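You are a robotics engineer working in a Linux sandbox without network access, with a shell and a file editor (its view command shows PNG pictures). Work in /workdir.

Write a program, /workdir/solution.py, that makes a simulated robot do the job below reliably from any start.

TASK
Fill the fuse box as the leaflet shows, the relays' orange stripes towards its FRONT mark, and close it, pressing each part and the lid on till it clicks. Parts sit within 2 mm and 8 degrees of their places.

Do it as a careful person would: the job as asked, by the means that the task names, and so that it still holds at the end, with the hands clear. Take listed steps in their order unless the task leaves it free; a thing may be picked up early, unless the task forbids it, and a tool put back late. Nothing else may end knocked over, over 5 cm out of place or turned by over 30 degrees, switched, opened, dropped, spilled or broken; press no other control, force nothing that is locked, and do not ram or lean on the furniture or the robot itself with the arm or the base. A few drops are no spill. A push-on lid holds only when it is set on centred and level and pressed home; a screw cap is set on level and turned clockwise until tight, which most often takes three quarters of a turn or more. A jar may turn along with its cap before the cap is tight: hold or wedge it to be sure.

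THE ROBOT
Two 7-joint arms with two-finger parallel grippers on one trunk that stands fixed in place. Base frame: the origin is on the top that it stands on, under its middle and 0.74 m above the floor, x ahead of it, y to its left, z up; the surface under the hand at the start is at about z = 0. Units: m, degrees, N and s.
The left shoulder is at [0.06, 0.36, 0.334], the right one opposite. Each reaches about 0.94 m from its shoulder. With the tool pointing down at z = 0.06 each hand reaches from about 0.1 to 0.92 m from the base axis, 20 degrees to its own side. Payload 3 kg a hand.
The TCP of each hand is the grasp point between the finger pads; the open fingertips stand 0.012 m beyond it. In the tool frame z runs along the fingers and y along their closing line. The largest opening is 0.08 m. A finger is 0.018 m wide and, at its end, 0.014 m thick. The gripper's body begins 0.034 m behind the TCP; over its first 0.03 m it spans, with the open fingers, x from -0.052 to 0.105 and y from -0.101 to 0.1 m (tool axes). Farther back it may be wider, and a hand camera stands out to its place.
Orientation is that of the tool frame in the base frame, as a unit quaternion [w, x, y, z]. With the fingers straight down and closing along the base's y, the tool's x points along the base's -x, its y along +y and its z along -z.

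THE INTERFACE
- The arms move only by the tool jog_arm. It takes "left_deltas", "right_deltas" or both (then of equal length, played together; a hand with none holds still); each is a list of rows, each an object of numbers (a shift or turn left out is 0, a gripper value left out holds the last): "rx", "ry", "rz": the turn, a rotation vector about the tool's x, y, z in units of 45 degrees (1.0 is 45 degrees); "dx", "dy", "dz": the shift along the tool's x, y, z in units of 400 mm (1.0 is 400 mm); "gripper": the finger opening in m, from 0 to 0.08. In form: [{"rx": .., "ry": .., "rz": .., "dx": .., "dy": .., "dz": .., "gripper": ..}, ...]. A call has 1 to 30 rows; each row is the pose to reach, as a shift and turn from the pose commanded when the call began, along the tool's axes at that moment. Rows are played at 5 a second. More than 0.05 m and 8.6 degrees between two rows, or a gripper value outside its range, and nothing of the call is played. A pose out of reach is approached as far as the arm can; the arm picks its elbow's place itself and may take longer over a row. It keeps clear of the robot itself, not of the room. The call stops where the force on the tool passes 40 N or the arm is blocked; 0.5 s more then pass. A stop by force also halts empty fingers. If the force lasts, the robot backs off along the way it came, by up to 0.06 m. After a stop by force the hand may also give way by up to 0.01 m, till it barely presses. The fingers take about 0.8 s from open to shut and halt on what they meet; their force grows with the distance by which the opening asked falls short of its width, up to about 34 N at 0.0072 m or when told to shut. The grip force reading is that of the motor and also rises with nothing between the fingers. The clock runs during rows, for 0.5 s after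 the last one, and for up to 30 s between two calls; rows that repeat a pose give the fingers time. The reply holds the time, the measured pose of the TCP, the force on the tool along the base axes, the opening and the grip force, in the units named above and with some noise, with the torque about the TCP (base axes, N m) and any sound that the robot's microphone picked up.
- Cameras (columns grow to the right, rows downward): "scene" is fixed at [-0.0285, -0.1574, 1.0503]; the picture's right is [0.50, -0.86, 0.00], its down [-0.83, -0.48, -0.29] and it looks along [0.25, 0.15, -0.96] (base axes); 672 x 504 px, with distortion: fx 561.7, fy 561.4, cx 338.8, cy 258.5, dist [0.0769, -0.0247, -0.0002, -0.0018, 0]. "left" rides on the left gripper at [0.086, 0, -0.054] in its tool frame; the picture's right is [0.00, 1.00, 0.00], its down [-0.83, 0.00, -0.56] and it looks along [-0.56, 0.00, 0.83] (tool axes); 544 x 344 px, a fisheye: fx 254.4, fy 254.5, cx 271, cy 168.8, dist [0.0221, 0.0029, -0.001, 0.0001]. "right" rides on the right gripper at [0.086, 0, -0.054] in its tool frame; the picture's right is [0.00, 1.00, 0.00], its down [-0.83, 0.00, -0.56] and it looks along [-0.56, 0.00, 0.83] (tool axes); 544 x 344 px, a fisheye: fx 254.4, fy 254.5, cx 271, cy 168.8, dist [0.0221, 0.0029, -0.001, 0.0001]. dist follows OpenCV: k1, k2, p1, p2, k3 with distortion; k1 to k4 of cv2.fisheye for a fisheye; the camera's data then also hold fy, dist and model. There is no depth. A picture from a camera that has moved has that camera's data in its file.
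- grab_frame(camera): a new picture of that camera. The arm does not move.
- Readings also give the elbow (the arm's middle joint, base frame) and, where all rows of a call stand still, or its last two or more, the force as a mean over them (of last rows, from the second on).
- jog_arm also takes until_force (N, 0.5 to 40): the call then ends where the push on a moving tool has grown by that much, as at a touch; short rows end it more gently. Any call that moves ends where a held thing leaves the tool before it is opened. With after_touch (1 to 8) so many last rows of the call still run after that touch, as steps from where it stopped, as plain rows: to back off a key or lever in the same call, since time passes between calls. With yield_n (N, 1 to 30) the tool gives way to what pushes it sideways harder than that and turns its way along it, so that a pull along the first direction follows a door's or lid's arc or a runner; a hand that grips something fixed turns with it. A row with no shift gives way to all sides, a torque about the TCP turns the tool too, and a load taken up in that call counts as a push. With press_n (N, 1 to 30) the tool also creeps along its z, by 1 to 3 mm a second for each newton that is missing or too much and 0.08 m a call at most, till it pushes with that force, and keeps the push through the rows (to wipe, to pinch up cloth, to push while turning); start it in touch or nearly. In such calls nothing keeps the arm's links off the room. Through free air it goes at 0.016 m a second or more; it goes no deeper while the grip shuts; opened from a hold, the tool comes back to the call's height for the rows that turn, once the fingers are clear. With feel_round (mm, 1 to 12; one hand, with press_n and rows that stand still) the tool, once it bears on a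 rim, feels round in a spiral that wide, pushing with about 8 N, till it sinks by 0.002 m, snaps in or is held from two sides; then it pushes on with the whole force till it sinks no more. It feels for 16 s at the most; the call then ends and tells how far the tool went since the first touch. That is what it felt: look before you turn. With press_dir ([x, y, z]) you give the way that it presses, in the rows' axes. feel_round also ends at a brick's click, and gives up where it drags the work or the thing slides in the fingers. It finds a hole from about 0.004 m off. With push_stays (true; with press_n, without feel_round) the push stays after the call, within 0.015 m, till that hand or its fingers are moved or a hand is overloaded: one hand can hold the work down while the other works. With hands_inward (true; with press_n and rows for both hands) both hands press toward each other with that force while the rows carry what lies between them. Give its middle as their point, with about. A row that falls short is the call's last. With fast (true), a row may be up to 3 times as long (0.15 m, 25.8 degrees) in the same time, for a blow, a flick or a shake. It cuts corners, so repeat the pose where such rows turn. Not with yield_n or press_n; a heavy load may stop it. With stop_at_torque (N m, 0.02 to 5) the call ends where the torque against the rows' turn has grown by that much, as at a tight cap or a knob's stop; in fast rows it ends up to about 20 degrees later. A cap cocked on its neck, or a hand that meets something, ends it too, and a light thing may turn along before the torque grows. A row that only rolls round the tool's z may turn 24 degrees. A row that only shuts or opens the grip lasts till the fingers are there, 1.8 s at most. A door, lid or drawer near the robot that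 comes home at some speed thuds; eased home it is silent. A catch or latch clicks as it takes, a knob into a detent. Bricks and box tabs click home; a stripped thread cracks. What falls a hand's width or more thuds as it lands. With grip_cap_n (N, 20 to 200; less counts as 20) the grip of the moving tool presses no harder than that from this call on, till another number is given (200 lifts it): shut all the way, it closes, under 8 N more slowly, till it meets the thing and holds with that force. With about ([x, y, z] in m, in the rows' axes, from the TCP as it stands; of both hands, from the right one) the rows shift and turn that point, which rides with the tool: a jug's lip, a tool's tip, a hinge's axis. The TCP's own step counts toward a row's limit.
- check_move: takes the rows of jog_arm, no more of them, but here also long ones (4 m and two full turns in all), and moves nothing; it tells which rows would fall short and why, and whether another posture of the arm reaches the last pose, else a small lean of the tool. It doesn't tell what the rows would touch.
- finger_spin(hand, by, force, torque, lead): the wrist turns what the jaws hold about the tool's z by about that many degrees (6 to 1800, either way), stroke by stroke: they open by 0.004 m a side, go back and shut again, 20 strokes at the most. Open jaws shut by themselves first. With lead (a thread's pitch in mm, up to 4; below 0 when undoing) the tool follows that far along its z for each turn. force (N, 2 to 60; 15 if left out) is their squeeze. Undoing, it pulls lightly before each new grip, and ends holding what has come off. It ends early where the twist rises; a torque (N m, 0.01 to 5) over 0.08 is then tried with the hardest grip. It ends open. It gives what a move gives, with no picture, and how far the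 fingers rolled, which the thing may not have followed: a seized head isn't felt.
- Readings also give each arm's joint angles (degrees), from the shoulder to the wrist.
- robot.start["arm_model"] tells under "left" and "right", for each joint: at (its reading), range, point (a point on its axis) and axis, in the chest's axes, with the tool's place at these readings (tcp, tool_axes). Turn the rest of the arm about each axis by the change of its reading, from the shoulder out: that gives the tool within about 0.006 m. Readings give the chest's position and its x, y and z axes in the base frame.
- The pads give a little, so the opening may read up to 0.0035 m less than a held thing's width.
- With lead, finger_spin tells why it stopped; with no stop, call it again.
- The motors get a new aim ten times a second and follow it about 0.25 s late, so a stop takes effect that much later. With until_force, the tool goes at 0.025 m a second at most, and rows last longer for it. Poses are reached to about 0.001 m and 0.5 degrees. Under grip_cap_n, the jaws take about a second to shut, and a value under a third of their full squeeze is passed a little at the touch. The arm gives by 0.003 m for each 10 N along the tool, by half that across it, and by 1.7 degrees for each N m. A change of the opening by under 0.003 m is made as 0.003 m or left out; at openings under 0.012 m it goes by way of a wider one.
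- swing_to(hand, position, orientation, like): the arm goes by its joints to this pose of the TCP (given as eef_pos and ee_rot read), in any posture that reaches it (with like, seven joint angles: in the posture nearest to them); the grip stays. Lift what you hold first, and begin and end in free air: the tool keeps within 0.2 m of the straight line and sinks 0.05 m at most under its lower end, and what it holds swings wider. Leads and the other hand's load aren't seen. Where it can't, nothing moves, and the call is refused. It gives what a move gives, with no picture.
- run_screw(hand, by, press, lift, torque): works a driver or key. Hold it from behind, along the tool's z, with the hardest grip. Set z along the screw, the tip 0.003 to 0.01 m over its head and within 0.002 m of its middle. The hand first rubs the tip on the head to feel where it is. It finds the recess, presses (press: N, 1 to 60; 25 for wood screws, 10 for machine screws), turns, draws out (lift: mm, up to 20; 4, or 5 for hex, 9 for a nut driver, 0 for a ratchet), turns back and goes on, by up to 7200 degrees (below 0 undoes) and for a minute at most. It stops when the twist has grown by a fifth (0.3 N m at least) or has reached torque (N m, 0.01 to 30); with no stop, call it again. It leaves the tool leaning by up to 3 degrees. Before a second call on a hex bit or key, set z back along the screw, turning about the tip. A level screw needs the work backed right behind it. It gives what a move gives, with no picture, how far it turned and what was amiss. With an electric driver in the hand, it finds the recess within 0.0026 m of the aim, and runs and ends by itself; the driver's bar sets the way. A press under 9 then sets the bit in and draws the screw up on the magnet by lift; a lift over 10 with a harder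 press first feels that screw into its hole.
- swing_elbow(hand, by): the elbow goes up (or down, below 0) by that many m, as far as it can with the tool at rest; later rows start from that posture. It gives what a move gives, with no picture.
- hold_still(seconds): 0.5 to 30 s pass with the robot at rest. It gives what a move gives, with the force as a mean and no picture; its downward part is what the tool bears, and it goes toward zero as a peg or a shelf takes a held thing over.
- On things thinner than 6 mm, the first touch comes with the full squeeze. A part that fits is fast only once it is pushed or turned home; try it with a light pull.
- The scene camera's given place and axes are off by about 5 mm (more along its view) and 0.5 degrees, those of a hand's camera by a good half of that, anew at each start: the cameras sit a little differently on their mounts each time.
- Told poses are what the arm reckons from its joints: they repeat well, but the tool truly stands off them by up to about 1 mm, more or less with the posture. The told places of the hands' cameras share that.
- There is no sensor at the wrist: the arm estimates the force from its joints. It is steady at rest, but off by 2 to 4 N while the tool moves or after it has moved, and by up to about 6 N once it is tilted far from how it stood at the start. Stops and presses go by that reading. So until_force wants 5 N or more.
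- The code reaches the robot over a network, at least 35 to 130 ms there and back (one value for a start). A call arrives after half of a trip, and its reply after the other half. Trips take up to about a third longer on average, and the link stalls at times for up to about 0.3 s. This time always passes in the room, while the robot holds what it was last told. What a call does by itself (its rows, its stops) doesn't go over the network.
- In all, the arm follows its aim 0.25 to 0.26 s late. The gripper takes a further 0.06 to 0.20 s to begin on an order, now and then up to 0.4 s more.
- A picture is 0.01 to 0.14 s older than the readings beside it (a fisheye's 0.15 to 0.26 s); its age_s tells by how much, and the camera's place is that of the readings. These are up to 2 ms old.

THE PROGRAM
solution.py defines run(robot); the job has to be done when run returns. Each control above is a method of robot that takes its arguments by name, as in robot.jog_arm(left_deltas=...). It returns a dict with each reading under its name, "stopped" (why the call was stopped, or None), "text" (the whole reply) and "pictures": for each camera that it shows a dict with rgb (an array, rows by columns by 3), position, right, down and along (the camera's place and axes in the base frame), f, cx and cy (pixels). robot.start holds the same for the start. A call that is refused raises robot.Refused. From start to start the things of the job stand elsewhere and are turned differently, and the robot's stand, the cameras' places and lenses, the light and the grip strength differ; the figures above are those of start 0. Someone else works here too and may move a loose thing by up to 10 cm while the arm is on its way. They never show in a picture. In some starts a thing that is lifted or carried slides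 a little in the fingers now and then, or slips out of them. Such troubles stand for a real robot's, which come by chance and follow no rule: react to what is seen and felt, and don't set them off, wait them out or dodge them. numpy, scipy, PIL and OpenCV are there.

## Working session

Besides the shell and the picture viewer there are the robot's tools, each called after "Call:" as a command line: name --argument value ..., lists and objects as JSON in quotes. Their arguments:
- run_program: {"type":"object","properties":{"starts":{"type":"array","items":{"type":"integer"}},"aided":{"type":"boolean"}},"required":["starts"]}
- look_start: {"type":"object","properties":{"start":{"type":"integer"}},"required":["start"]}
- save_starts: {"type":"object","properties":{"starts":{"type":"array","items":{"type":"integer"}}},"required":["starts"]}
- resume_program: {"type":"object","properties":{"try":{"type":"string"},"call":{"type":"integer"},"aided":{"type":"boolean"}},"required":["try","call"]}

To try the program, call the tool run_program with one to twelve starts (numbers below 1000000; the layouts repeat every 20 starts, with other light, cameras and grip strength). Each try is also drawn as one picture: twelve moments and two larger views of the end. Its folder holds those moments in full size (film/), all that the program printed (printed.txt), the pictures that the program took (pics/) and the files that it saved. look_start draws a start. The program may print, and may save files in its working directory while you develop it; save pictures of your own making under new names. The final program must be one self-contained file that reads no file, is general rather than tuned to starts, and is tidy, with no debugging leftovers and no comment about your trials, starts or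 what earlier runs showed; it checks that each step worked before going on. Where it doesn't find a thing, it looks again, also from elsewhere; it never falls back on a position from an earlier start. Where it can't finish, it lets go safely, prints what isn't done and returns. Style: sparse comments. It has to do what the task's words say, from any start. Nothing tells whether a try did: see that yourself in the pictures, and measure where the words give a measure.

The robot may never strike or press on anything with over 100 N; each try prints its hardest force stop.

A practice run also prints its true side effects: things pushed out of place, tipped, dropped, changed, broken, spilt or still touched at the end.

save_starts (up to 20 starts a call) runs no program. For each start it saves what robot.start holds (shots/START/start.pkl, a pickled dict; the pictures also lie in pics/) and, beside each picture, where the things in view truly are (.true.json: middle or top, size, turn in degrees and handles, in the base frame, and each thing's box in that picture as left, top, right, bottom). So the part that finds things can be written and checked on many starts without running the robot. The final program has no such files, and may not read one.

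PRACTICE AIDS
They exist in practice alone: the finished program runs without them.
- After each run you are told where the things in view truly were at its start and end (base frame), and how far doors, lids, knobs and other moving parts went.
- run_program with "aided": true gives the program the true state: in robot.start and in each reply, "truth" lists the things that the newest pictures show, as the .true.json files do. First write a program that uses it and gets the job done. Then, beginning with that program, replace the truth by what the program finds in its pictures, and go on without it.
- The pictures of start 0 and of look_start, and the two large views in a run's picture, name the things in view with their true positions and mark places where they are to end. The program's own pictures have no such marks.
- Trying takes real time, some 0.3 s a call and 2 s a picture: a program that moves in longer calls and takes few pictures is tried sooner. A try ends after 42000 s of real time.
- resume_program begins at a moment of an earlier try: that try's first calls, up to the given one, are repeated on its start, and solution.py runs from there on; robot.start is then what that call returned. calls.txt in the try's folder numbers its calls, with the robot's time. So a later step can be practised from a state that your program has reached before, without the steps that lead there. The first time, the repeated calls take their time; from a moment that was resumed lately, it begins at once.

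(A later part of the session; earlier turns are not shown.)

```bash
cd /workdir && cat src/e_job.py src/f_plan.py
```

```text
# ---------------------------------------------------------------- moving about

CRUISE = 76
ROBOT = [Solid.standing(45, 0, 100, 100, 0, 900)] + [
    solid for y in (-360, 360)
    for solid in (Post.standing(60, y, 202, 202, 0, 420), Solid.standing(55, y, 160, 240, 220, 420))]


@cache
def hand_points(opening):
    return np.concatenate([s.skin(3) for s in fingers(opening)] + [s.skin(14) for s in PALM])


class Bench:
    """Both arms at the kit: calibration, and travel that keeps clear of what stands there."""

    def __init__(self, robot):
        self.link = Link(robot)
        self.arms = [Arm(self.link, side) for side in ("right", "left")]
        self.kit = self.box = None
        self.room, self.parts, self.lettering = [], [], Lettering()

    def other(self, arm):
        return self.arms[arm is self.arms[0]]

    def where(self, part):
        return self.box @ part.place if part.home else self.kit @ part.pose

    def obstacles(self, but=None, gone=()):
        if not self.kit:
            return ROBOT
        solids = [s.placed(self.kit) for s in [BOARD] + CRADLE + [holder for _, holder, _ in HOLDERS]]
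        solids += [s.placed(self.box) for s in BOX] + self.room + ROBOT
        parts = [part for part in self.parts if part.pose and part not in (but, *gone)]
        return sum([part.solids(self.where(part)) for part in parts], solids)

    def off_walls(self, points, radius=85):
        return np.all([wall.distance(points) > radius for wall in self.room], 0)

    def ease(self, arm, poses):
        """Joint angles and strain for each pose; the strain is inf where the arm can't take it."""
        q, strain = arm.chain.solve(poses)
        p, R, joints, _ = arm.chain.forward(q)
        shoulder = arm.chain.points[0]
        # An elbow that leans back may drift outwards.
        drifted = shoulder + np.outer(np.sin(np.maximum(-q[:, 1], 0)), 320 * Y * np.sign(shoulder[1]))
        clear = (self.off_walls(joints[:, 2], 100) & self.off_walls(drifted, 70)
                 & self.off_walls(joints[:, 5]) & self.off_walls(p + WRIST * R[:, :, 2]))
        return q, np.where(clear, strain, np.inf)

    def upright(self, x, y, z, yaw):
        return self.kit @ Pose((x, y, z), turn(Z, yaw) @ DOWN)

    def travel(self, arm, goal, load=(), grip=None):
        """Go up, across and down, turning the way round that the joints allow."""
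        points = np.concatenate([hand_points(round(max(arm.opening, grip or 0)))] + [s.skin(4) for s in load])
        solids, shares = self.obstacles(), np.linspace(0, 1, 15)[:, None]

        def raised(pose, floor=CRUISE):
            return pose + max(0, floor - (pose @ points)[:, 2].min()) * Z

        def free_path(start, end):
            arc, R = arm.chain.forward(arm.joints + shares * (arm.chain.solve([end])[0] - arm.joints))[:2]
            line = start.p + shares * (end.p - start.p)
            for places, floor in product((line, arc), (CRUISE - 10, CRUISE + 50)):
                path = [raised(Pose(*spot), floor) for spot in zip(places, R)][1:-1]
                if (np.isfinite(self.ease(arm, path)[1][2:-2]).all()
                        and all(clearance(solids, pose @ points) > 4 for pose in path) and arm.reaches(path + [end])):
                    return path

        if clearance(solids, goal @ points) < 0:
            raise Setback(f"no room for the {arm.side} hand")
        if raised(arm.aim).gap(arm.aim)[0] > 1:
            arm.move(raised(arm.aim))
        arm.raise_elbow()
        end = raised(goal)
        path = free_path(arm.aim, end)
        if not path and (goal is arm.home or arm.aim.gap(arm.home)[0] < 10):
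            raise Setback(f"no free way for the {arm.side} hand")
        if not path:
            self.travel(arm, arm.home, load)
            return self.travel(arm, goal, load, grip)
        # On the way home the elbow comes to lean back, and must not do so sideways.
        while goal is arm.home and arm.aim.gap(end)[0] > 280 and len(path) > 5:
            arm.move(path[4], via=path[:4])
            arm.raise_elbow(slack=25)
            path = path[5:]
        arm.move(end, grip=grip, via=path)
        if end.gap(goal)[0] > 1:
            arm.move(goal, 22)

    def take_turn(self, arm):
        idle = self.other(arm)
        if idle.pose.gap(idle.home)[0] > 10:
            self.travel(idle, idle.home)

    def look_from(self, arm, pose, grip=80):
        self.take_turn(arm)
        self.travel(arm, pose, grip=grip)
        return arm.look()

    def strain(self, arm, poses, opening=80):
        """How awkward each pose is for this arm; inf where it is out of reach or blocked."""
        solids, points = self.obstacles(), hand_points(opening)
        return np.array([s if np.isfinite(s) and clearance(solids, pose @ points) > 6 else np.inf
                         for s, pose in zip(self.ease(arm, poses)[1], poses)])

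    def easiest(self, poses):
        """The first of the poses that an arm takes with ease, and that arm; None where there is none."""
        strain = np.array([self.strain(arm, poses) for arm in self.arms]).T
        return next(((self.arms[s.argmin()], pose) for s, pose in zip(strain, poses) if s.min() < 1), None)

    def register(self):
        """Find the box, then calibrate each hand's height and camera on it."""
        for arm in self.arms:
            arm.raise_elbow()
            arm.move(arm.home, via=[arm.aim + (400 - arm.aim.p[2]) * Z])
        scout = self.arms[0]
        for x, y in ((360, 0), (400, -140), (400, 140), (470, 0)):
            view = self.look_from(scout, Pose((x, y, 260), turn(Y, 25) @ DOWN))
            kit, count = fit_labels(view, find_box(view))
            if count >= 8:
                break
        else:
            raise Setback("the fuse box is not in sight")
        self.kit = self.box = levelled(kit)
        self.room = [s.placed(self.kit) for s in ROOM]
        for arm in self.arms:
            arm.home += min(0, self.kit.p[0] + 290 - arm.home.p[0]) * X
        for arm in self.arms:
            self.calibrate(arm, first=arm is scout)

    def calibrate(self, arm, first):
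        away = -np.sign(arm.home.p[1])
        self.take_turn(arm)
        spots = [self.upright(0, y * away, BOX_TOP + TIP, yaw * away) for y in (21, 65) for yaw in (0, 45, 90)]
        spot = spots[np.argmin(self.strain(arm, [spot + 14 * Z for spot in spots], 0).round(1))]
        self.travel(arm, spot + 14 * Z, grip=0)
        if not arm.touch(spot + -10 * Z) or arm.pose.gap(spot)[0] > 9:
            raise Setback("the box's top is not where it was seen")
        arm.shift_bias((spot.p - arm.pose.p) * Z)
        views = []
        for yaw, z in ((0, 135), (45, 165), (90, 145), (165, 135), (-70, 150)):
            poses = [self.upright(x, y * away, z, yaw * away) for x in (0, 25) for y in (0, 40, -40)]
            strain = self.strain(arm, poses).round(1)
            if strain.min() < 1.5:
                views.append(self.look_from(arm, poses[strain.argmin()]))
        kit, arm.mount = fit_mount(views, self.kit, CAMERA)
        if first:
            self.kit = self.box = kit
        for view in views:
            view.set_pose(view.tool, arm.mount)
            self.lettering.learn(view, kit)
        arm.shift_bias(self.kit.p - kit.p)


# ---------------------------------------------------------------- planning grasps

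PASS_BITE, RUN_UP, LEANS = 5.5, 130, (0, 15, 30)
PAD = grid((-9, 9), [0], (-8, TIP)).reshape(-1, 3)
STAGES = grid(range(-50, 220, 25), range(-240, 240, 25), [0]).reshape(-1, 3)


class Grasp:
    """The tool's pose in a part's frame, the part's width between the pads, and what speaks against it."""

    def __init__(self, tool, width, cost=0):
        self.tool, self.width, self.cost = tool, width, cost

    def opening(self, gap):
        return max(round(self.width + 2 * gap), 12)


@cache
def top_grasps(kind, bite, lean=0):
    """Ways to take a part by its top, with the tool upright or leaning away from its camera."""
    tool = Pose((lean / 4.6 - 9, 0, bite + lean / 30), turn(Y, lean)) @ Pose((9, 0, -TIP))
    return [Grasp(Pose(R=turn(Z, yaw) @ DOWN) @ tool, width, 4 / np.sqrt(bite * min(length, 18)) + lean / 50)
            for yaws, (length, width) in (((0, 180), kind.size[:2]), ((90, -90), kind.size[1::-1]))
            for yaw in yaws if width < 40]


@cache
def side_grasps(kind, up):
    """Ways to take a part from above however it lies: a list for each attitude of the tool, firmest first."""
    up, found = np.array(up), []
    down, foot = -np.sign(up) * (np.abs(up) == np.abs(up).max()), (kind.corners @ up).min()
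    for across, sign, tilt in product(np.eye(3), (1, -1), (0, 15, -15, 30, -30)):
        if abs(up @ across) > 0.3:
            continue
        size = np.where(across * Z, kind.height, kind.size)
        ticks = [[0] if along else np.arange(0.25 - half, half, 0.5) for along, half in zip(across, kind.body.half)]
        face = kind.body.pose @ grid(*ticks).reshape(-1, 3)
        ahead = turn(across, tilt) @ down
        R, alike = np.c_[np.cross(sign * across, ahead), sign * across, ahead], []
        for offset, height in product(np.arange(-16, 16.1, 0.8), (0.8, 3.5, 7, 10, 13.5)):
            tool = Pose(offset * R[:, 0] - Z * size / 2, R)
            tool += down * ((tool @ PAD @ up).min() - foot - height)
            x, _, z = (tool.inv @ face).T
            area = np.sum((np.abs(x) < 8.5) & (z < TIP - 0.7) & (z > -8)) / 4
            cost = 4 / np.sqrt(np.clip(area, 1, 150)) + abs(tilt) / 150 + abs(offset) / 100
            if area >= max(14, len(face) / 32):
                alike.append(Grasp(tool, size @ across, cost + 0.4 * across[2] + 0.1 * (height < 2)))
        found.append(sorted(alike, key=lambda grasp: grasp.cost))
    return found


@cache
def giving_grasps(kind, up, taking):
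    """Those of the side grasps that leave the top free for a second hand."""
    taker = taking.tool @ hand_points(taking.opening(3))

    def has_room(grasp):
        hand = fingers(grasp.width) + fingers(grasp.opening(3)) + PALM
        return clearance(hand, grasp.tool.inv @ taker) > 1

    low = [[grasp for grasp in alike if (grasp.tool @ PAD)[:, 2].max() < -PASS_BITE - 1.2]
           for alike in side_grasps(kind, up)]
    return [list(filter(has_room, alike)) for alike in low if any(map(has_room, alike[::5] + alike[-1:]))]


def higher(solids, level):
    return [solid for solid in solids if solid.corners()[:, 2].max() > level + 0.5]


def up_in(pose):
    return tuple(pose.R[2].round(2) + 0)


@dataclass
class Plan:
    """An arm takes the part to its socket, to the other hand, or to a goal in the kit's frame."""
    action: str
    cost: float
    arm: Arm
    grasp: Grasp
    gap: float
    goal: Pose = None
    taking: Grasp = None
    meeting: Pose = None


def cheapest(plans, limit=np.inf):
    return min((plan for plan in plans if plan.cost < limit), key=lambda plan: plan.cost, default=None)


class Planner(Bench):
    """Chooses who takes a part and how: straight to its socket, by way of the other hand, or aside first."""

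    def finger_gap(self, pose, grasp, solids):
        """The widest gap beside the part with which the hand comes down freely; 0 where it can't."""
        tool = pose @ grasp.tool
        for gap in (4, 2.5, 1.5):
            points = hand_points(grasp.opening(gap))
            if all(clearance(solids, (tool + rise * Z) @ points) > 0.6 for rise in (0, 6)):
                return gap
        return 0

    def free_grasps(self, part, pose, attitudes, solids):
        """For each attitude of the tool and each arm: the best free grasp, its gap and its cost."""
        pose = self.kit @ pose
        for alike in filter(None, attitudes):
            strain = [self.ease(arm, [pose @ alike[0].tool])[1][0] for arm in self.arms]
            free = ((grasp, gap) for grasp in alike if (gap := self.finger_gap(pose, grasp, solids)))
            if min(strain) < 2 and (best := min(islice(free, 5), key=lambda f: f[0].cost + 0.5 / f[1], default=None)):
                grasp, gap = best
                yield from ((arm, grasp, gap, s + 2 * grasp.cost + 1 / gap + part.tried.count((arm, grasp)) / 2)
                            for arm, s in zip(self.arms, strain) if s < 2)

    def socket_option(self, part, arm, grasp):
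        """The strain and the part's place for the easier way round in which it fits its socket."""
        goals, solids = [self.box @ place for place in part.places], self.obstacles(but=part)
        strain = self.ease(arm, [goal @ grasp.tool for goal in goals])[1] + (0, 0.3)[:len(goals)]
        strain += [0 if self.finger_gap(goal, grasp, solids) > 2 else np.inf for goal in goals]
        return strain.min(), part.places[strain.argmin()]

    def fitting_grasp(self, part, arm, tool):
        """Of the top grasps that close the same way as this tool, the best for the socket, with its strain."""
        grasps = [max(top_grasps(part.kind, part.kind.bite, lean), key=lambda grasp: grasp.tool.R[:, 1] @ tool.R[:, 1])
                  for lean in LEANS]
        strain = [self.socket_option(part, arm, grasp)[0] + 2 * grasp.cost for grasp in grasps]
        return min(strain), grasps[np.argmin(strain)]

    @cache
    def meeting(self, giver, giving, taking):
        """The strain and the part's pose at which both hands hold it most easily."""
        apart = (giving.tool.R - taking.tool.R)[:, 2] * np.sign(giver.home.p[1])
        facing = Rotation.align_vectors([-Y], [apart])[0].as_matrix()
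        poses = [Pose((x, 0, z), turn(Z, yaw) @ turn(X, lean) @ turn(Y, roll) @ facing)
                 for x, z in ((380, 300), (450, 360)) for roll in range(0, 360, 20)
                 for yaw, lean in ((0, 0), (20, 0), (-20, 0), (0, 20), (0, -20))]
        hands = (giver, giving), (self.other(giver), taking)
        strain = sum(self.ease(arm, [pose @ grasp.tool for pose in poses])[1] for arm, grasp in hands)
        for _, grasp in hands:
            strain[~self.off_walls([pose @ grasp.tool @ ((WRIST - RUN_UP) * Z) for pose in poses])] = np.inf
        for index in np.argsort(strain)[:20]:
            points = np.concatenate([poses[index] @ grasp.tool @ (hand_points(20) - back * Z)
                                     for _, grasp in hands for back in (0, RUN_UP)])
            if clearance(self.room + ROBOT, points) > 15:
                return strain[index], poses[index]
        return np.inf, None

    def direct_plans(self, part, pose, solids, leans):
        attitudes = [[grasp] for lean in leans for grasp in top_grasps(part.kind, part.kind.bite, lean)]
        for arm, grasp, gap, cost in self.free_grasps(part, pose, attitudes * int(pose.R[2, 2] > 0.95), solids):
            yield Plan("fit", cost + self.socket_option(part, arm, grasp)[0], arm, grasp, gap)

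    def pass_plans(self, part, pose, solids):
        for taking in top_grasps(part.kind, PASS_BITE):
            onward = cache(lambda arm: self.fitting_grasp(part, self.other(arm), taking.tool)[0])
            attitudes = giving_grasps(part.kind, up_in(pose), taking)
            for arm, grasp, gap, cost in self.free_grasps(part, pose, attitudes, solids):
                if onward(arm) < 3.5:
                    strain, meeting = self.meeting(arm, grasp, taking)
                    yield Plan("pass", cost + strain + onward(arm), arm, grasp, gap, taking=taking, meeting=meeting)

    def plan_fitting(self, part, pose, solids):
        """The best way from this pose into the socket, or None."""
        return (cheapest(self.direct_plans(part, pose, solids, LEANS[:1]), 3)
                or cheapest(self.direct_plans(part, pose, solids, LEANS), 5)
                or cheapest(self.pass_plans(part, pose, solids), 7.5))

    def free_poses(self, part, pose, solids):
        """Poses like this one, but on the freest spots of the board, each with a cost."""
        flat = laid_flat(part.kind, pose + -(pose @ part.kind.body.pose.p), [BOARD])
        standing = higher(solids, BOARD_TOP)
        room = [clearance(standing, self.kit @ (spot + [BOARD_TOP * Z]), 40) for spot in STAGES]
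        return [(Pose(STAGES[i], turn(Z, yaw)) @ flat, (40 - room[i]) / 15)
                for i in np.argsort(room)[:-25:-1] for yaw in range(0, 360, 30)]

    def plan_aside(self, part, now, later):
        """A way to lift the part to a free spot from which it can be fitted later, or None."""
        kind, plans = part.kind, []
        goals = self.free_poses(part, part.pose, later)
        grasps = self.free_grasps(part, part.pose, side_grasps(kind, up_in(part.pose)), now)
        for arm, grasp, gap, cost in sorted(grasps, key=lambda g: g[3])[:3]:
            strain = self.ease(arm, [self.kit @ goal @ grasp.tool for goal, _ in goals])[1]
            plans += [Plan("aside", cost + s + more, arm, grasp, gap, goal)
                      for (goal, more), s in zip(goals, strain) if s < 2]
        up = up_in(goals[0][0])
        onward = top_grasps(kind, kind.bite) if up[2] > 0.9 else [
            alike[0] for taking in top_grasps(kind, PASS_BITE) for alike in giving_grasps(kind, up, taking)]
        roomy = (plan for plan in sorted(plans, key=lambda plan: plan.cost)
                 if self.finger_gap(self.kit @ plan.goal, plan.grasp, later) > 2
                 and any(self.finger_gap(self.kit @ plan.goal, grasp, later) > 2 for grasp in onward))
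        workable = (replace(plan, cost=plan.cost + following.cost) for plan in islice(roomy, 40)
                    if (following := self.plan_fitting(part, plan.goal, later)))
        return cheapest(islice(workable, 5))

    def plan_drag(self, part, solids):
        """A way to draw the part out of a tight spot under the closed fingertips, or None."""
        skin = np.concatenate([solid.skin(2) for solid in part.solids(part.pose)])
        middle, (foot, top) = part.pose @ part.kind.body.pose.p, np.percentile(skin[:, 2], (0, 100))
        solids = higher(solids, foot + 2)

        def room(shift):
            return clearance(solids, self.kit @ (skin + shift), 17)

        def free(tool, shift):
            return all(clearance(solids, (tool + self.kit.R @ shift * share) @ hand_points(0)) > 1.2
                       for share in (0, 0.5, 1))

        shifts = [length * turn(Z, angle) @ X for angle in range(0, 360, 15) for length in (10, 16, 24, 34)]
        shifts = [shift for shift in shifts if room(shift) > room(0) + 2
                  and all(room(share * shift) > min(room(0) - 0.1, 1) for share in (0.1, 0.3, 0.5, 0.7))
                  and floor_under(middle + 1.5 * shift, [BOARD]) == floor_under(middle, [BOARD])]
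        offsets = sorted(grid(*[range(-8, 9, 2)] * 2, [0]).reshape(-1, 3), key=norm)[:49]
        for shift, offset in product(sorted(shifts, key=lambda shift: norm(shift) / 6 - room(shift))[:8], offsets):
            tools = [self.upright(*(middle + offset)[:2], top + TIP, yaw) for yaw in range(0, 360, 30)]
            tools = [tool for tool in tools if free(tool, shift)]
            plans = [Plan("drag", strain, arm, Grasp((self.kit @ part.pose).inv @ tool, 0), 0, part.pose + shift)
                     for arm in self.arms if tools for tool, strain in zip(tools, self.ease(arm, tools)[1]) if strain < 1]
            if plans:
                return cheapest(plans)
```

```bash
cd /workdir && cat src/g_find.py src/h_job.py
```

```text
# ---------------------------------------------------------------- taking stock

ZONES = ((10, -215), (150, -205), (42, 200))
LID_REST = Pose((155, 0, 52))


class Stock(Planner):
    """Keeps track of where each part lies."""

    def __init__(self, robot):
        super().__init__(robot)
        self.parts = leaflet_plan()
        self.lid = self.parts[-1]

    def floors(self, part):
        floors = [BOARD] + [Solid.standing(*holder.pose.p[:2], 10, 10, 0, floor) for _, holder, floor in HOLDERS]
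        shell = self.lid.solids(self.where(self.lid))[1:] if self.lid.pose and part is not self.lid else []
        return [s.placed(self.kit) for s in floors] + [s.placed(self.box) for s in BOX] + shell

    def sights(self, views, part, more=()):
        things = self.obstacles(but=part) + [s.placed(self.box) for s in PRINT] + list(more)
        return [Sight(view, things) for view in views]

    def views_from(self, choices):
        """A picture for each list of poses, where an arm can take one of them."""
        shots, views = list(filter(None, map(self.easiest, choices))), []
        busy = max(self.arms, key=lambda arm: arm.pose.gap(arm.home)[0])
        for arm, pose in sorted(shots, key=lambda shot: shot[0] is not busy):
            with suppress(Setback):
                views.append(self.look_from(arm, pose))
        return views

    def views_around(self, spots, height=120):
        """Pictures of each spot from as many of four sides as the arms can reach."""
        shifts = ((0, 0, 0), (50, 0, 0), (50, 60, 0), (50, -60, 0), (100, 0, 0))
        return self.views_from([self.upright(x, y, height, side + yaw) @ Pose(shift)
                                for shift in shifts for yaw in (0, 30, -30)]
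                               for x, y in spots for side in (-90, 0, 90, 180))

    def check_box(self):
        """Look at the box from above and follow it; where it has gone far, so has the board."""
        for yaw in (0, 90, -90, 180):
            for view in self.views_from([[self.upright(20, 0, 180, yaw)]]):
                for guess in (self.box, find_box(view)):
                    box, count = fit_labels(view, guess, leeway=(8, 8, 1, 0.1, 0.1, 2))
                    print("box", count, box.p - self.box.p, box.p - self.kit.p)
                    if count > 6:
                        self.box = levelled(box)
                        if self.box.gap(self.kit)[0] > 8:
                            self.kit = self.box
                        return

    def survey(self):
        """Find the parts that stand in the holders, then those that lie about."""
        self.lid.pose = LID_REST
        views = self.views_around(ZONES)
        sights, guesses = self.sights(views, None), []
        for kind, holder, floor in HOLDERS:
            pose = Pose((*holder.pose.p[:2], floor + kind.height))
            near = nearest(sights, self.kit @ pose.p)
            guesses += [(part.quality(self.kit @ pose, near), part, pose) for part in self.parts if part.kind is kind]
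        for quality, part, pose in sorted(guesses, key=lambda guess: -guess[0]):
            if quality > -0.3 and not part.pose and all(other.pose is not pose for other in self.parts):
                part.pose = pose
        for part in self.parts:
            if not part.pose:
                self.find(part, views, (40, 0), (210, 380))

    def find(self, part, views, middle, reach):
        """Search the pictures for the part within a reach of a point of the kit's plan."""
        sights, floors, found = self.sights(views, part), self.floors(part), []
        for spot in likely_spots(part, sights, floors, self.kit @ (*middle, 0), reach):
            if near := nearest(sights, spot + 8 * Z):
                score, pose = resting_poses(part, near, floors, spot)[0]
                if part.quality(pose, near) > 0.25:
                    found.append((score, part.snap(pose, near, (1, 1, 1, 2, 2, 2))))
        part.pose = self.at_rest(part, max(found, key=lambda f: f[0])[1]) if found else None
        print("find", part.name, len(views), [round(f[0]) for f in found], part.pose and (part.pose.p, part.pose.R[:, 2], part.pose.R[:, 0]))
        return bool(found)

    def at_rest(self, part, pose):
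        """A measured pose in the kit's frame; what lies nearly flat lies quite flat."""
        flat = laid_flat(part.kind, pose, self.floors(part))
        off, skew = pose.gap(flat)
        return self.kit.inv @ (flat if off < 2.5 and skew < 6 else pose)

    def search(self, part):
        """Look for a part round where it was last, then all over the table."""
        if part.pose:
            last = (part.pose @ part.kind.body.pose.p)[:2]
            views = self.views_around([last])
            with suppress(Setback):
                pose = self.measure(part, self.kit @ part.pose, self.sights(views, part), least=0.45)
                part.pose = self.at_rest(part, pose)
                return
            if self.find(part, views, last, (110, 110)):
                return
        wide = self.views_around([(60, -190), (60, 190), (20, 0)], 230)
        for spot in likely_spots(part, self.sights(wide, part), self.floors(part), self.kit @ (40, 0, 0), (300, 480)):
            spot = (self.kit.inv @ spot)[:2]
            if self.find(part, self.views_around([spot]), spot, (50, 50)):
                return
        raise Setback(f"the {part.name} is nowhere to be seen")

    def measure(self, part, pose, sights, flat=False, least=0.2):
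        """The part's exact pose from close pictures, given one that is nearly right; flat, it keeps its height."""
        if not sights:
            raise Setback(f"no picture shows the {part.name}")
        middle, free = part.kind.body.pose.p, np.where(flat, (1, 1, 0.02, 0.02, 0.02, 1), 1)
        rough = part.fit(pose, sights, ROOM[:1], free * (1.5, 1.5, 0.7, 1, 1, 3), 2)[1]
        near = rough if pose.gap(rough)[1] > 6 else pose + (rough @ middle - pose @ middle)
        fine = part.snap(near, sights, (free.reshape(2, 3) @ pose.R ** 2).ravel() * (1, 1, 1, 2, 2, 2))
        quality = part.quality(fine, sights)
        print("measure", part.name, "flat" * int(flat), "q%.2f" % quality, "rough", (rough.p - pose.p).round(1), turn_of(rough.R @ pose.R.T).round(1), "fine", (fine.p - pose.p).round(1), turn_of(fine.R @ pose.R.T).round(1))
        off, skew = pose.gap(fine)
        if quality < least or off > 4.5 or skew > (12 if flat else 25):
            raise Setback(f"the {part.name} is not where it was seen")
        return fine


# ---------------------------------------------------------------- handling the parts

# Where a part is offered to its socket, along and across the pads.
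OFFERS = ((0, 0), (1.6, 0), (-1.6, 0), (0, 1.2), (0, -1.2), (3.2, 0), (-3.2, 0))


def squared(kind, held, width):
    """A part's pose in the tool's frame once the pads have centred and aligned it."""
    across = held.R[:, np.abs(held.R[1]).argmax()]
    R = Rotation.align_vectors([Y * np.sign(across[1])], [across])[0].as_matrix() @ held.R
    middle = -Z * (kind.height if width == kind.height else kind.size[2]) / 2
    return Pose((held @ middle) * (1, 0, 1) - R @ middle, R)


def turned_to(kind, pose, R):
    """The pose with its body's middle in the same place, but in another attitude."""
    return Pose(pose @ kind.body.pose.p - R @ kind.body.pose.p, R)


def fingertips_on(point, R):
    """The tool's pose with its closed fingertips on a point: flat, or by their lower edge where it leans."""
    edge = -9 * np.sign(R[2, 0]) * (abs(R[2, 0]) > 0.1)
    return Pose(point - R @ (edge, 0, TIP), R)


class Job(Stock):
    def __init__(self, robot):
        super().__init__(robot)
        self.load = None

    def hold(self, arm, part, pose, width):
        self.load, part.pose = (arm, part, squared(part.kind, arm.pose.inv @ pose, width)), None
        print("held", self.load[2].p, turn_of(self.load[2].R @ DOWN))

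    def sight_in(self, arm, tool, opening):
        """Come to stand over a grasp, looking at it from above and from the side."""
        back = max(45, CRUISE - 4 + TIP - tool.p[2])
        looks = [tool @ Pose((shift, 0, -back)) for shift in (-55, -35, 25, 0)]
        self.travel(arm, looks[np.argmax(self.strain(arm, looks, opening) < 3)], grip=opening)
        views = [arm.look()]
        arm.move(tool @ Pose(-Z * back))
        arm.move(tool @ Pose(-Z * 32))
        return views + [arm.look()]

    def approach(self, part, plan):
        """Measure the part from over it; gives its pose and the tool's."""
        arm, pose, opening = plan.arm, self.where(part), plan.grasp.opening(plan.gap) * bool(plan.gap)
        self.take_turn(arm)
        sights = self.sights(self.sight_in(arm, pose @ plan.grasp.tool, opening), part)
        fine = self.measure(part, pose, sights, flat=np.abs(pose.R[2]).max() > 1 - 1e-7)
        pose = turned_to(part.kind, fine, turn(Z, turn_of(fine.R @ pose.R.T)[2]) @ pose.R)
        tool = pose @ plan.grasp.tool
        if pose.R[2, 2] > 0.95:
            pose = part.right_way_round(pose, sights)
        part.pose = self.kit.inv @ pose
        return pose, tool

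    def close_on(self, arm, part, tool, width):
        arm.move(tool @ Pose(-Z * 16))
        if arm.touch(tool, 6) and arm.pose.gap(tool)[0] > 2:
            arm.move(tool @ Pose(-Z * 30))
            raise Setback(f"the fingers met something beside the {part.name}")
        self.squeeze(arm, part, width)

    def squeeze(self, arm, part, width):
        arm.grip(0)
        if not -3.6 < arm.opening - width < 1.2:
            arm.grip(width + 8)
            raise Setback(f"the fingers did not close on the {part.name}")

    def pick(self, part, plan):
        """Take the part up; tells whether it had to be worked loose."""
        pose, tool = self.approach(part, plan)
        self.close_on(plan.arm, part, tool, plan.grasp.width)
        self.hold(plan.arm, part, pose, plan.grasp.width)
        stuck = plan.arm.touch(tool + 12 * Z, 8)
        if stuck:
            self.work_loose(tool, plan.grasp.width)
        return stuck

    def work_loose(self, tool, width):
        """Twist the held part to and fro under a pull too light to raise the board, taking it anew in between."""
        arm, part, held = self.load
        twists = [Pose(tool.p, turn(Z, angle) @ tool.R) for angle in (0,) * 4 + (7, 14, 7, 0, -7, -14, -7, 0) * 3]
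        for _ in range(8):
            arm.press(twists, -8)
            print("twist %.1f" % arm.over(tool), arm.force)
            if arm.over(tool) > 12:
                arm.aim = Pose(arm.pose.p, tool.R)
                return
            arm.play([Pose(arm.pose.p, tool.R)] * 3, [None] + [width + 8] * 2)
            self.load, part.pose = None, self.kit.inv @ tool @ held
            arm.move(tool, 3)
            self.squeeze(arm, part, width)
            self.hold(arm, part, tool @ held, width)
        self.let_go(tool @ held)
        raise Setback(f"the {part.name} is stuck")

    def carry(self, pose):
        """Bring the held part to a pose."""
        arm, part, held = self.load
        self.travel(arm, pose @ held.inv, part.solids(held))
        if arm.opening < 2:
            raise Slipped(f"the {part.name} slipped out of the fingers")

    def let_go(self, pose, rises=(4, 11, 18, 18)):
        arm, part, _ = self.load
        eased, opening = Pose(arm.pose.p, arm.aim.R), max(arm.opening + 7, 13)
        arm.play([eased + rise * Z for rise in (0, 0, 0, *rises)], [None] * 2 + [opening] * (1 + len(rises)))
        self.load, part.pose = None, self.kit.inv @ pose

    def lower(self, pose):
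        arm, _, held = self.load
        self.carry(pose + 12 * Z)
        arm.touch(pose @ held.inv + -9 * Z)

    def set_down(self, pose):
        self.lower(pose)
        self.let_go(pose)

    def parking(self, attitude, tools):
        """A free place on the board for the held part where its hand easily takes these poses on it."""
        arm, part, _ = self.load
        poses, costs = zip(*self.free_poses(part, attitude, self.obstacles()))
        poses = [self.kit @ pose for pose in poses]
        costs += sum(self.strain(arm, [pose @ tool + 10 * Z for pose in poses], 40) for tool in tools)
        if np.isinf(costs).all():
            raise Setback(f"no place to put the {part.name} down")
        return poses[np.argmin(costs + np.array([(pose @ tools[0]).gap(arm.pose)[1] / 600 for pose in poses]))]

    def regrip(self):
        """Stand the held part on the board and take it anew, upright and at a known depth."""
        arm, part, held = self.load
        grasp = self.fitting_grasp(part, arm, held.inv)[1]
        pose = self.parking(Pose(), [held.inv, grasp.tool])
        self.lower(pose)
        print("regrip touch %.1f" % arm.over(pose @ held.inv))
        self.let_go(pose, rises=[0])
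        arm.move(pose @ grasp.tool, 3)
        self.squeeze(arm, part, grasp.width)
        self.hold(arm, part, pose, grasp.width)
        with suppress(Setback):
            pose = self.measure(part, pose, self.sights([arm.look()], part), flat=True, least=0.1)
            self.hold(arm, part, pose, grasp.width)
        arm.move(arm.aim + 18 * Z, 6)

    def drag(self, part, plan):
        arm, shift = plan.arm, self.kit.R @ (plan.goal.p - part.pose.p)
        _, tool = self.approach(part, plan)
        arm.move(tool + 6 * Z)
        arm.touch(tool + -3 * Z)
        arm.press([tool] * 3 + along([tool, tool + shift], 2), 7)
        arm.move(arm.aim + 20 * Z)
        part.pose = plan.goal
        self.search(part)

    def hand_over(self, plan):
        giver, part, held = self.load
        taker, opening = self.other(giver), plan.taking.opening(4)
        tool = plan.meeting @ plan.grasp.tool
        self.travel(giver, tool @ Pose(-100 * Z), part.solids(held))
        self.travel(taker, plan.meeting @ plan.taking.tool @ Pose(-RUN_UP * Z), grip=opening)
        giver.move(tool)
        pose, views = giver.pose @ held, []
        for offset in ((-55, 0, -50), (0, 0, -32)):
            taker.move(pose @ plan.taking.tool @ Pose(offset))
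            views.append(taker.look())
        hand = [solid.placed(giver.pose, "grey") for solid in fingers(giver.opening) + PALM]
        sights = self.sights(views, part, hand)
        with suppress(Setback):
            fine = self.measure(part, pose, sights, least=0)
            pose = fine if pose.gap(fine)[1] > 4 else turned_to(part.kind, fine, pose.R)
        self.close_on(taker, part, pose @ plan.taking.tool, plan.taking.width)
        self.hold(taker, part, part.right_way_round(pose, sights), plan.taking.width)
        giver.grip(plan.grasp.opening(3))
        giver.move(giver.aim @ Pose(-15 * Z), 8)
        giver.move(giver.aim @ Pose(-110 * Z))
        self.take_turn(taker)

    def line_up(self):
        """Bring the held part over its socket and find the box anew from there; gives the part's goal."""
        arm, part, held = self.load
        strain, place = self.socket_option(part, arm, Grasp(held.inv + 2 * Z, arm.opening + 1))
        if strain > 4:
            raise Setback(f"the {part.name} does not go in the way it is held")
        self.carry(self.box @ place + (part.depth + 8) * Z)
        view = arm.look()
        hiding = self.obstacles() + part.solids(view.tool @ held)[:1 if part.kind is LID else None]
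        box, count = self.lettering.fit(view, self.box, hiding)
        print("insert", part.name, arm.side, "labels", count, box.p - self.box.p, box.p - self.kit.p, turn_of(box.R @ self.kit.R.T))
        if count < 4:
            raise Setback("the box is not where it was")
        self.box = levelled(box)
        return self.box @ place

    def offer(self, goal):
        """Lower the held part with a light push, also a little aside; gives the tool's goal where it goes in."""
        arm, part, held = self.load
        home, heights = goal @ held.inv, []
        across = home.R[:, 1] * (1, 1, 0)
        for along_pads, across_pads in OFFERS:
            spot = home + along_pads * np.cross(Z, across) + across_pads * across
            arm.move(spot + (part.depth + 3 + 3 * bool(heights)) * Z)
            heights.append(arm.rest_on(spot))
            print("offer", (along_pads, across_pads), "%.1f" % heights[-1])
            if heights[-1] < max(part.kind.entry + 0.4, heights[0] - 1.8):
                return spot
        arm.move(home + (part.depth + 8) * Z)

    def insert(self):
        """Set the held part into its socket, let go of it, and press it home."""
        arm, part, _ = self.load
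        home = self.offer(goal := self.line_up())
        if not home and part.kind is not LID:
            self.regrip()
            home = self.offer(goal := self.line_up())
        if not home:
            raise Setback(f"the {part.name} does not find its socket")
        stuck = max(arm.over(home) - 1, 2)
        arm.press([home] * 6, 20)
        print("pressed %.1f" % arm.over(home), self.link.clicked)
        if arm.over(home) > stuck:
            arm.wiggle(home, 14, 1.6)
            arm.press([home] * 4, 21)
        self.let_go(goal + max(arm.over(home), 0) * Z)
        self.press_home(arm, part, goal, arm.aim.R)

    def press_home(self, arm, part, goal, R):
        """Press on the part with the closed fingertips till it clicks."""
        top, log = fingertips_on(goal.p, R), []
        arm.grip(0)
        arm.move(top + arm.over(top) * Z)
        if arm.rest_on(top) < part.kind.entry + 0.3 or self.link.clicked:
            log.append("f%.1f" % arm.over(top))
            arm.press([top] * 6, 28)
            for radius, force in ((0, 34), (1.2, 35), (2, 37)):
                log.append("t%.1f%s" % (arm.over(top), "*" * self.link.clicked))
                if self.link.clicked and arm.over(top) < 0.8:
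                    break
                if radius:
                    arm.wiggle(top, 20, radius)
                arm.shove(top, force)
        part.pose = self.kit.inv @ goal + arm.over(top) * Z
        part.home, self.link.clicked = self.link.clicked or abs(arm.over(top)) < 0.4, False
        print("RESULT", part.name, arm.side, *log, "e%.1f" % arm.over(top), "HOME" if part.home else "FAILED")
        arm.move(top + (arm.over(top) + 14) * Z)
        if not part.home:
            raise Setback(f"the {part.name} did not click home")

    def press_again(self, part):
        """Where the part already stands in its socket, press it home; tells whether it did stand there."""
        for goal in [self.box @ place for place in part.places]:
            off = self.where(part).p - goal.p
            if norm(off[:2]) < 2 and off[2] < part.kind.entry - 0.5 and goal.gap(self.where(part))[1] < 7:
                tops = [fingertips_on(goal.p + 18 * Z, goal.R @ grasp.tool.R)
                        for lean in LEANS for grasp in top_grasps(part.kind, part.kind.bite, lean)]
                strain = np.array([self.strain(arm, tops, 0) for arm in self.arms]) + np.linspace(0, 1, len(tops))
                arm, top = self.arms[strain.min(1).argmin()], tops[strain.min(0).argmin()]
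                self.take_turn(arm)
                self.travel(arm, top, grip=0)
                self.press_home(arm, part, goal, top.R)
        return part.home

    def plan(self, part, now, later):
        plan = self.plan_aside(part, now, later) or self.plan_drag(part, now)
        if not plan:
            raise Setback(f"no way to take the {part.name}")
        return plan

    def advance(self, part, plan):
        print("PLAN", part.name, plan.action, plan.arm.side, "%.1f" % plan.cost)
        part.tried.append((plan.arm, plan.grasp))
        if plan.action == "drag":
            return self.drag(part, plan)
        loosened = self.pick(part, plan)
        if plan.action == "aside":
            return self.set_down(self.kit @ plan.goal)
        if plan.action == "pass":
            self.hand_over(plan)
        if plan.action == "pass" or loosened:
            self.regrip()
        self.insert()

    def come_clear(self):
        """Draw back after a setback and put down what is held."""
        for arm in self.arms:
            arm.aim = arm.pose
            if arm.pose.gap(arm.home)[0] > 10:
                with suppress(Setback):
                    arm.move(arm.aim @ Pose(-30 * Z), 8)
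        if self.load:
            arm, _, held = self.load
            self.take_turn(arm)
            self.set_down(self.parking(Pose(R=DOWN) @ held, [held.inv]))

    def persist(self, part, step):
        """Repeat a step for a part until it reports success, recovering from setbacks."""
        trouble = None if part.pose else "unseen"
        for _ in range(10):
            try:
                if trouble:
                    self.come_clear()
                    self.check_box()
                    self.search(part)
                    trouble = None
                if step(part):
                    return
            except Setback as setback:
                trouble = setback
                if self.load and (isinstance(setback, Slipped) or self.load[0].opening < 2):
                    (arm, _, held), self.load = self.load, None
                    part.pose = self.kit.inv @ laid_flat(part.kind, arm.pose @ held, self.floors(part))
                print("SETBACK", setback, show=True)
        raise Setback(f"the {part.name} could not be fitted ({trouble})")

    def make_room(self, part):
        """Move a lying part that could not be taken once the box fills up."""
        filled, now = [FILLED_BOX.placed(self.box)], self.obstacles(but=part)
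        later = self.obstacles(but=part, gone=self.parts[:self.parts.index(part)]) + filled
        if part.pose.R[2, 2] > 0.95 or self.plan_fitting(part, part.pose, later) or self.plan_aside(part, later, later):
            return True
        self.advance(part, self.plan(part, now, now + filled))

    def fit(self, part):
        if not part.home and not self.press_again(part):
            solids = self.obstacles(but=part)
            self.advance(part, self.plan_fitting(part, part.pose, solids) or self.plan(part, solids, solids))
        return part.home

    def withdraw(self):
        """Leave what is still held on the nearest support below, and take both hands clear."""
        if self.load:
            arm, _, held = self.load
            arm.aim = arm.pose
            arm.touch(arm.aim + -arm.aim.p[2] * Z)
            self.let_go(arm.pose @ held)
        for arm in sorted(self.arms, key=lambda arm: arm.pose.p[2]):
            self.travel(arm, arm.home)


def run(robot):
    job = Job(robot)
    try:
        job.register()
        job.survey()
        for part in job.parts:
            job.persist(part, job.make_room)
        for part in job.parts:
            job.persist(part, job.fit)
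    except Setback as setback:
        print(f"Stopped: {setback}. Not fitted:", ", ".join(part.name for part in job.parts if not part.home), show=True)
        with suppress(Setback):
            job.come_clear()
    with suppress(Setback):
        job.withdraw()
```

```bash
cd /workdir && cat build.sh dev/hook.py dev/resume.py dev/brief.py dev/lg.sh dev/load.py dev/edit.py; ls runs | tail -20
```

```text
#!/bin/bash
# build.sh [extra dev files...] : sources + extras + logging hook ; build.sh final : sources only
cd /workdir
if [ "$1" = final ]; then cat src/*.py > solution.py; else cat src/*.py "$@" dev/hook.py > solution.py; fi
python -c "import ast;ast.parse(open('solution.py').read())"


import pickle, time, traceback, builtins
_LOGF = []
def print(*a, show=False, **k):
    if not _LOGF: _LOGF.append(open('log.txt', 'w'))
    builtins.print(*a, file=_LOGF[0], flush=True)
    if show: builtins.print(*a)
np.set_printoptions(precision=2, suppress=True, linewidth=200)
LOG = dict(views=[], notes=[])
_call, _look = Link.call, Arm.look
TRUTH = {}
NCALL = [0]
def call(self, name, **kw):
    try:
        r = _call(self, name, **kw)
    except Setback as e:
        NCALL[0] += 1; print('  REFUSED', e); raise
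    NCALL[0] += 1
    if name == 'grab_frame': TRUTH['last'] = r.get('truth')
    elif name == 'check_move':
        if 'short' in r['text']: print('  check', r['text'][:130])
    else:
        hs = [h for h in ('left', 'right') if h + '_deltas' in kw or kw.get('hand') == h]
        for h in hs:
            P = told_pose(r, h)
            heard = [l for l in r['text'].split('\n') if l.startswith('heard')]
            print('  %d %.0fs %s %s%s p%s r%s F%s w%.1f J%s %s %s' % (NCALL[0], r['time_s'], h[0], name[:3], len(kw.get(h + '_deltas', ())), P.p.round(1), turn_of(P.R @ DOWN.T).round(1),
                  np.round(r[h + '_wrist_force']).astype(int), r[h + '_gripper_width'] * 1e3, np.round(r[h + '_joint angles']).astype(int), (r['stopped'] or '')[:110], heard or ''))
    return r
def look(self):
    v = _look(self)
    v.index = len(LOG['views'])
    LOG['views'].append(dict(side=self.side, tool=(v.tool.p, v.tool.R), bias=self.bias.copy(), mount=(self.mount.p, self.mount.R), opening=v.opening, truth=TRUTH['last'], call=NCALL[0]))
    print('  %d view %d' % (NCALL[0], v.index))
    return v
Link.call, Arm.look = call, look
_register = Bench.register
def register(self):
    LOG['job'] = None
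    _register(self)
    LOG['kit'] = (self.kit.p, self.kit.R)
    LOG['arms'] = {a.side: (a.bias, a.mount.p, a.mount.R) for a in self.arms}
    LOG['first'] = len(LOG['views'])
    print('kit', self.kit.p, turn_of(self.kit.R), [(a.bias, a.mount.p, turn_of((CAMERA.inv @ a.mount).R)) for a in self.arms])
Bench.register = register
def _pk(P): return P and (P.p, P.R)
def checkpoint(job, tag):
    LOG.setdefault('states', []).append(dict(tag=tag, call=NCALL[0], kit=_pk(job.kit), box=_pk(job.box), clicked=job.link.clicked, room=_pk(job.room[0].pose @ ROOM[0].pose.inv), start=START[0],
        parts=[(_pk(p.pose), p.home) for p in job.parts], arms=[(a.bias.copy(), _pk(a.mount), _pk(a.aim)) for a in job.arms],
        load=job.load and (job.arms.index(job.load[0]), job.parts.index(job.load[1]), _pk(job.load[2]))))
    LOG['looks'] = job.lettering.looks
    print('CHECK', len(LOG['states']) - 1, tag, 'call', NCALL[0])
    pickle.dump(LOG, open('log.pkl', 'wb'))
START = [None]
_init = Job.__init__
def init(self, robot):
    S = globals().get('STATE')
    if not S:
        START[0] = {k: v for k, v in robot.start.items() if k not in ('pictures', 'truth')}
        return _init(self, robot)
    class R: start = S['start']
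    START[0] = S['start']; NCALL[0] = S['call']
    _init(self, R); self.link.robot = robot
    self.link.reading = robot.start if 'left_eef_pos' in robot.start else robot.hold_still(seconds=0.5)
    self.kit = Pose(*S['kit']); self.room = [s.placed(Pose(*S['room'])) for s in ROOM]
    self.box = Pose(*S['box']); self.lettering.looks = S['looks'].astype(np.float32); self.link.clicked = S['clicked']
    for p, (P, h) in zip(self.parts, S['parts']): p.pose, p.home = P and Pose(*P), h
    for a, (b, m, aim) in zip(self.arms, S['arms']): a.bias, a.mount, a.aim = b, Pose(*m), Pose(*aim)
    if S['load']: self.load = (self.arms[S['load'][0]], self.parts[S['load'][1]], Pose(*S['load'][2]))
    LOG['kit'] = S['kit']; LOG['first'] = 0
    for a in self.arms: a.home += min(0, S['room'][0][0] + 290 - a.home.p[0]) * X
    self.register = lambda: None
    if S['tag'] != 'survey': self.survey = lambda: None
Job.__init__ = init
def _wrap(name):
    f = getattr(Job, name)
    def g(self, *a, **k):
        checkpoint(self, ' '.join([name] + [x.name for x in a if isinstance(x, Part)]))
        return f(self, *a, **k)
    setattr(Job, name, g)
for _n in ('survey', 'advance', 'hand_over', 'regrip', 'insert', 'search'): _wrap(_n)
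_run = run
def run(robot):
    t = time.time(); c = time.process_time()
    try: _run(robot)
    except Exception:
        print(''.join(l for l in traceback.format_exc().splitlines(True) if '~~' not in l and '^^' not in l)[-420:], show=True)
    finally:
        pickle.dump(LOG, open('log.pkl', 'wb')); print('real %.0f cpu %.0f views %d' % (time.time() - t, time.process_time() - c, len(LOG['views'])), show=True)
# resume.py RUN INDEX : writes dev/state.py
import pickle, sys, base64
L = pickle.load(open('/workdir/runs/%s/log.pkl' % sys.argv[1], 'rb'))
S = L['states'][int(sys.argv[2])]
import numpy as np
S['looks'] = (L['looks'] / (np.abs(L['looks']).max((1, 2), keepdims=True) + 1e-12)).astype(np.float16)
open('/workdir/dev/state.py', 'w').write('\n\nimport pickle, base64\nSTATE = pickle.loads(base64.b64decode(%r))\n' % base64.b64encode(pickle.dumps(S)))
print(S['tag'], 'call', S['call'])
# brief.py RUN... : one line per attempt
import sys, re
for run in sys.argv[1:]:
    out = []; t = 0
    for l in open('/workdir/runs/%s/log.txt' % run):
        m = re.match(r'  (\d+) (\d+)s', l)
        if m: n, t = m.groups()
        w = l.split()
        if l.startswith('PLAN'): out.append('\n%s %ss %s' % (n, t, ' '.join(x[:5] for x in w[1:] if x not in ('fuse', 'relay'))))
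        elif l.startswith('measure'): out.append(re.search(r'q\S+', l).group(0))
        elif l.startswith('insert'): out.append('L' + w[w.index('labels') + 1])
        elif l.startswith('offer'): out.append('o' + w[-1])
        elif l.startswith('regrip'): out.append('RG' + w[-1])
        elif l.startswith('pressed'): out.append('p' + w[1] + '*' * (w[2] == 'True'))
        elif l.startswith('RESULT'): out.append(' '.join(x for x in w[3:] if x not in ('fuse', 'relay', 'left', 'right')))
        elif l.startswith('SETBACK'): out.append('\n   !%s %s' % (n, ' '.join(w[1:])))
        elif l.startswith('find'): out.append('find' + re.sub(r'array|\s+', ' ', l[l.index('['):]).replace('  ', ' ')[:75])
        elif l.startswith('Stopped') or l.startswith('real'): out.append('\n' + l.strip()[:100])
    print(run, ' '.join(out))
#!/bin/bash
# lg.sh RUN : summary ; lg.sh RUN FROM TO : calls in that range
f=/workdir/runs/$1/log.txt
if [ -z "$2" ]; then grep -v "^  [0-9]\|^kit\|^CHECK\|^  File\|^    " $f | sed 's/array(//g; s/  */ /g; s/\[ /[/g; s/ \]/]/g' | cut -c1-190
else awk -v a=$2 -v b=$3 '/^  [0-9]+ /{n=$1} n>=a && n<=b' $f | sed 's/array(//g; s/  */ /g; s/\[ /[/g; s/ \]/]/g' | { [ -n "$4" ] && cat || sed 's/J\[[^]]*\]//'; } | cut -c1-200; fi
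import pickle, json, glob, os, re, sys, time
import numpy as np, cv2
np.set_printoptions(precision=2, suppress=True, linewidth=200)
for _f in sorted(glob.glob('/workdir/src/*.py')): exec(compile(open(_f).read(), _f, 'exec'))
def load(run, final=True):
    d = '/workdir/runs/' + run
    L = pickle.load(open(d + '/log.pkl', 'rb'))
    fs = [f for f in sorted(glob.glob(d + '/pics/*.png'), key=lambda f: int(os.path.basename(f).split('_')[0])) if not os.path.basename(f).startswith('000') and 'scene' not in f]
    vs = []
    for f, e in zip(fs, L['views']):
        j = json.load(open(f[:-4] + '.json')); j['rgb'] = cv2.imread(f)[..., ::-1].copy()
        tool, mount = Pose(*e['tool']), Pose(*e['mount'])
        if final and 'arms' in L:
            b, mp, mR = L['arms'][e['side']]
            tool, mount = tool + (b - e['bias']), Pose(mp, mR)
        v = View(j, tool, mount, e['opening']); v.side = e['side']; v.truth = e['truth']; v.file = f; v.index = len(vs); v.entry = e
        vs.append(v)
    return L, vs
def tile(ims, cols):
    h = max(i.shape[0] for i in ims); w = max(i.shape[1] for i in ims)
    ims = [np.pad(i, ((0, h - i.shape[0] + 2), (0, w - i.shape[1] + 2), (0, 0))) for i in ims]
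    ims += [ims[0] * 0] * (-len(ims) % cols)
    return np.vstack([np.hstack(ims[i:i + cols]) for i in range(0, len(ims), cols)])
def save(im, name='/workdir/v.png'): cv2.imwrite(name, np.clip(im, 0, 255).astype(np.uint8)[..., ::-1])
def crop(v, P, half=24, sc=5, solids=(), dots=()):
    """Perspective crop about a 3D point, half = mm."""
    d = P - v.pose.p; dist = norm(d); a = d / dist
    r = np.cross(v.pose.R[:, 1], a); r /= norm(r); dn = np.cross(a, r)
    n = int(2 * half * sc); g = (np.arange(n) - (n - 1) / 2) / sc
    pts = P + g[None, :, None] * r + g[:, None, None] * dn
    px = v.project(pts).astype(np.float32)
    im = cv2.remap(np.ascontiguousarray(v.rgb), px[..., 0], px[..., 1], cv2.INTER_CUBIC)
    def to(Q):
        q = Q - v.pose.p; q = q * (dist / (q @ a))[..., None]
        return np.stack([q @ r, q @ dn], -1) * sc + (n - 1) / 2
    for s in solids:
        e = s.pose.inv @ v.pose.p
        for ax in range(3):
            b, c = (ax + 1) % 3, (ax + 2) % 3
            for sb in (-1, 1):
                for sc_ in (-1, 1):
                    if e[b] * sb > s.half[b] or e[c] * sc_ > s.half[c]:
                        u = np.zeros((2, 3)); u[:, b] = sb; u[:, c] = sc_; u[:, ax] = (-1, 1)
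                        q = (to(s.pose @ (u * s.half)) * 16).round().astype(int)
                        cv2.line(im, tuple(q[0].tolist()), tuple(q[1].tolist()), (255, 0, 255), 1, cv2.LINE_AA, 4)
    for Q in dots: cv2.circle(im, tuple(to(Q).round().astype(int).tolist()), 3, (0, 255, 255), -1)
    return im
def closest(vs, P, n):
    return sorted([v for v in vs if v.sees(P[None]).all()], key=lambda v: norm(v.pose.p - P))[:n]
def job_at(run, index):
    L = pickle.load(open('/workdir/runs/%s/log.pkl' % run, 'rb')); S = L['states'][index]
    class R: start = S['start']; Refused = Exception
    j = Job(R); j.kit = Pose(*S['kit']); j.box = Pose(*S.get('box', S['kit'])); j.room = [s.placed(Pose(*S['room'])) for s in ROOM]
    for p, (P, h) in zip(j.parts, S['parts']): p.pose, p.home = P and Pose(*P), h
    for a, (b, m, aim) in zip(j.arms, S['arms']): a.bias, a.mount, a.aim = b, Pose(*m), Pose(*aim)
    for a in j.arms: a.home += min(0, S['room'][0][0] + 290 - a.home.p[0]) * X
    if 'looks' in L: j.lettering.looks = L['looks']
    if S['load']: j.load = (j.arms[S['load'][0]], j.parts[S['load'][1]], Pose(*S['load'][2]))
    return j
def inserts(run):
    L = open('/workdir/runs/%s/log.txt' % run).read().split('\n')
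    return [int([l for l in L[:i] if ' view ' in l][-1].split()[-1]) for i, l in enumerate(L) if l.startswith('insert')]
def edit(p,*pairs):
    p='/workdir/'+p; s=open(p).read()
    for a,b in pairs:
        if isinstance(a,tuple):
            i=s.index(a[0]); k=s.index(a[1],i) if a[1] else len(s); s=s[:i]+b+s[k:]
        else:
            assert s.count(a)==1,(p,a,s.count(a)); s=s.replace(a,b)
    open(p,'w').write(s)
021_start114
022_start102
023_start202
023_start205
023_start209
024_start202
024_start205
024_start209
025_start302
025_start315
025_start317
026_start302
027_start308
027_start322
027_start335
028_start308
029_start308
030_start303
030_start328
030_start342
```

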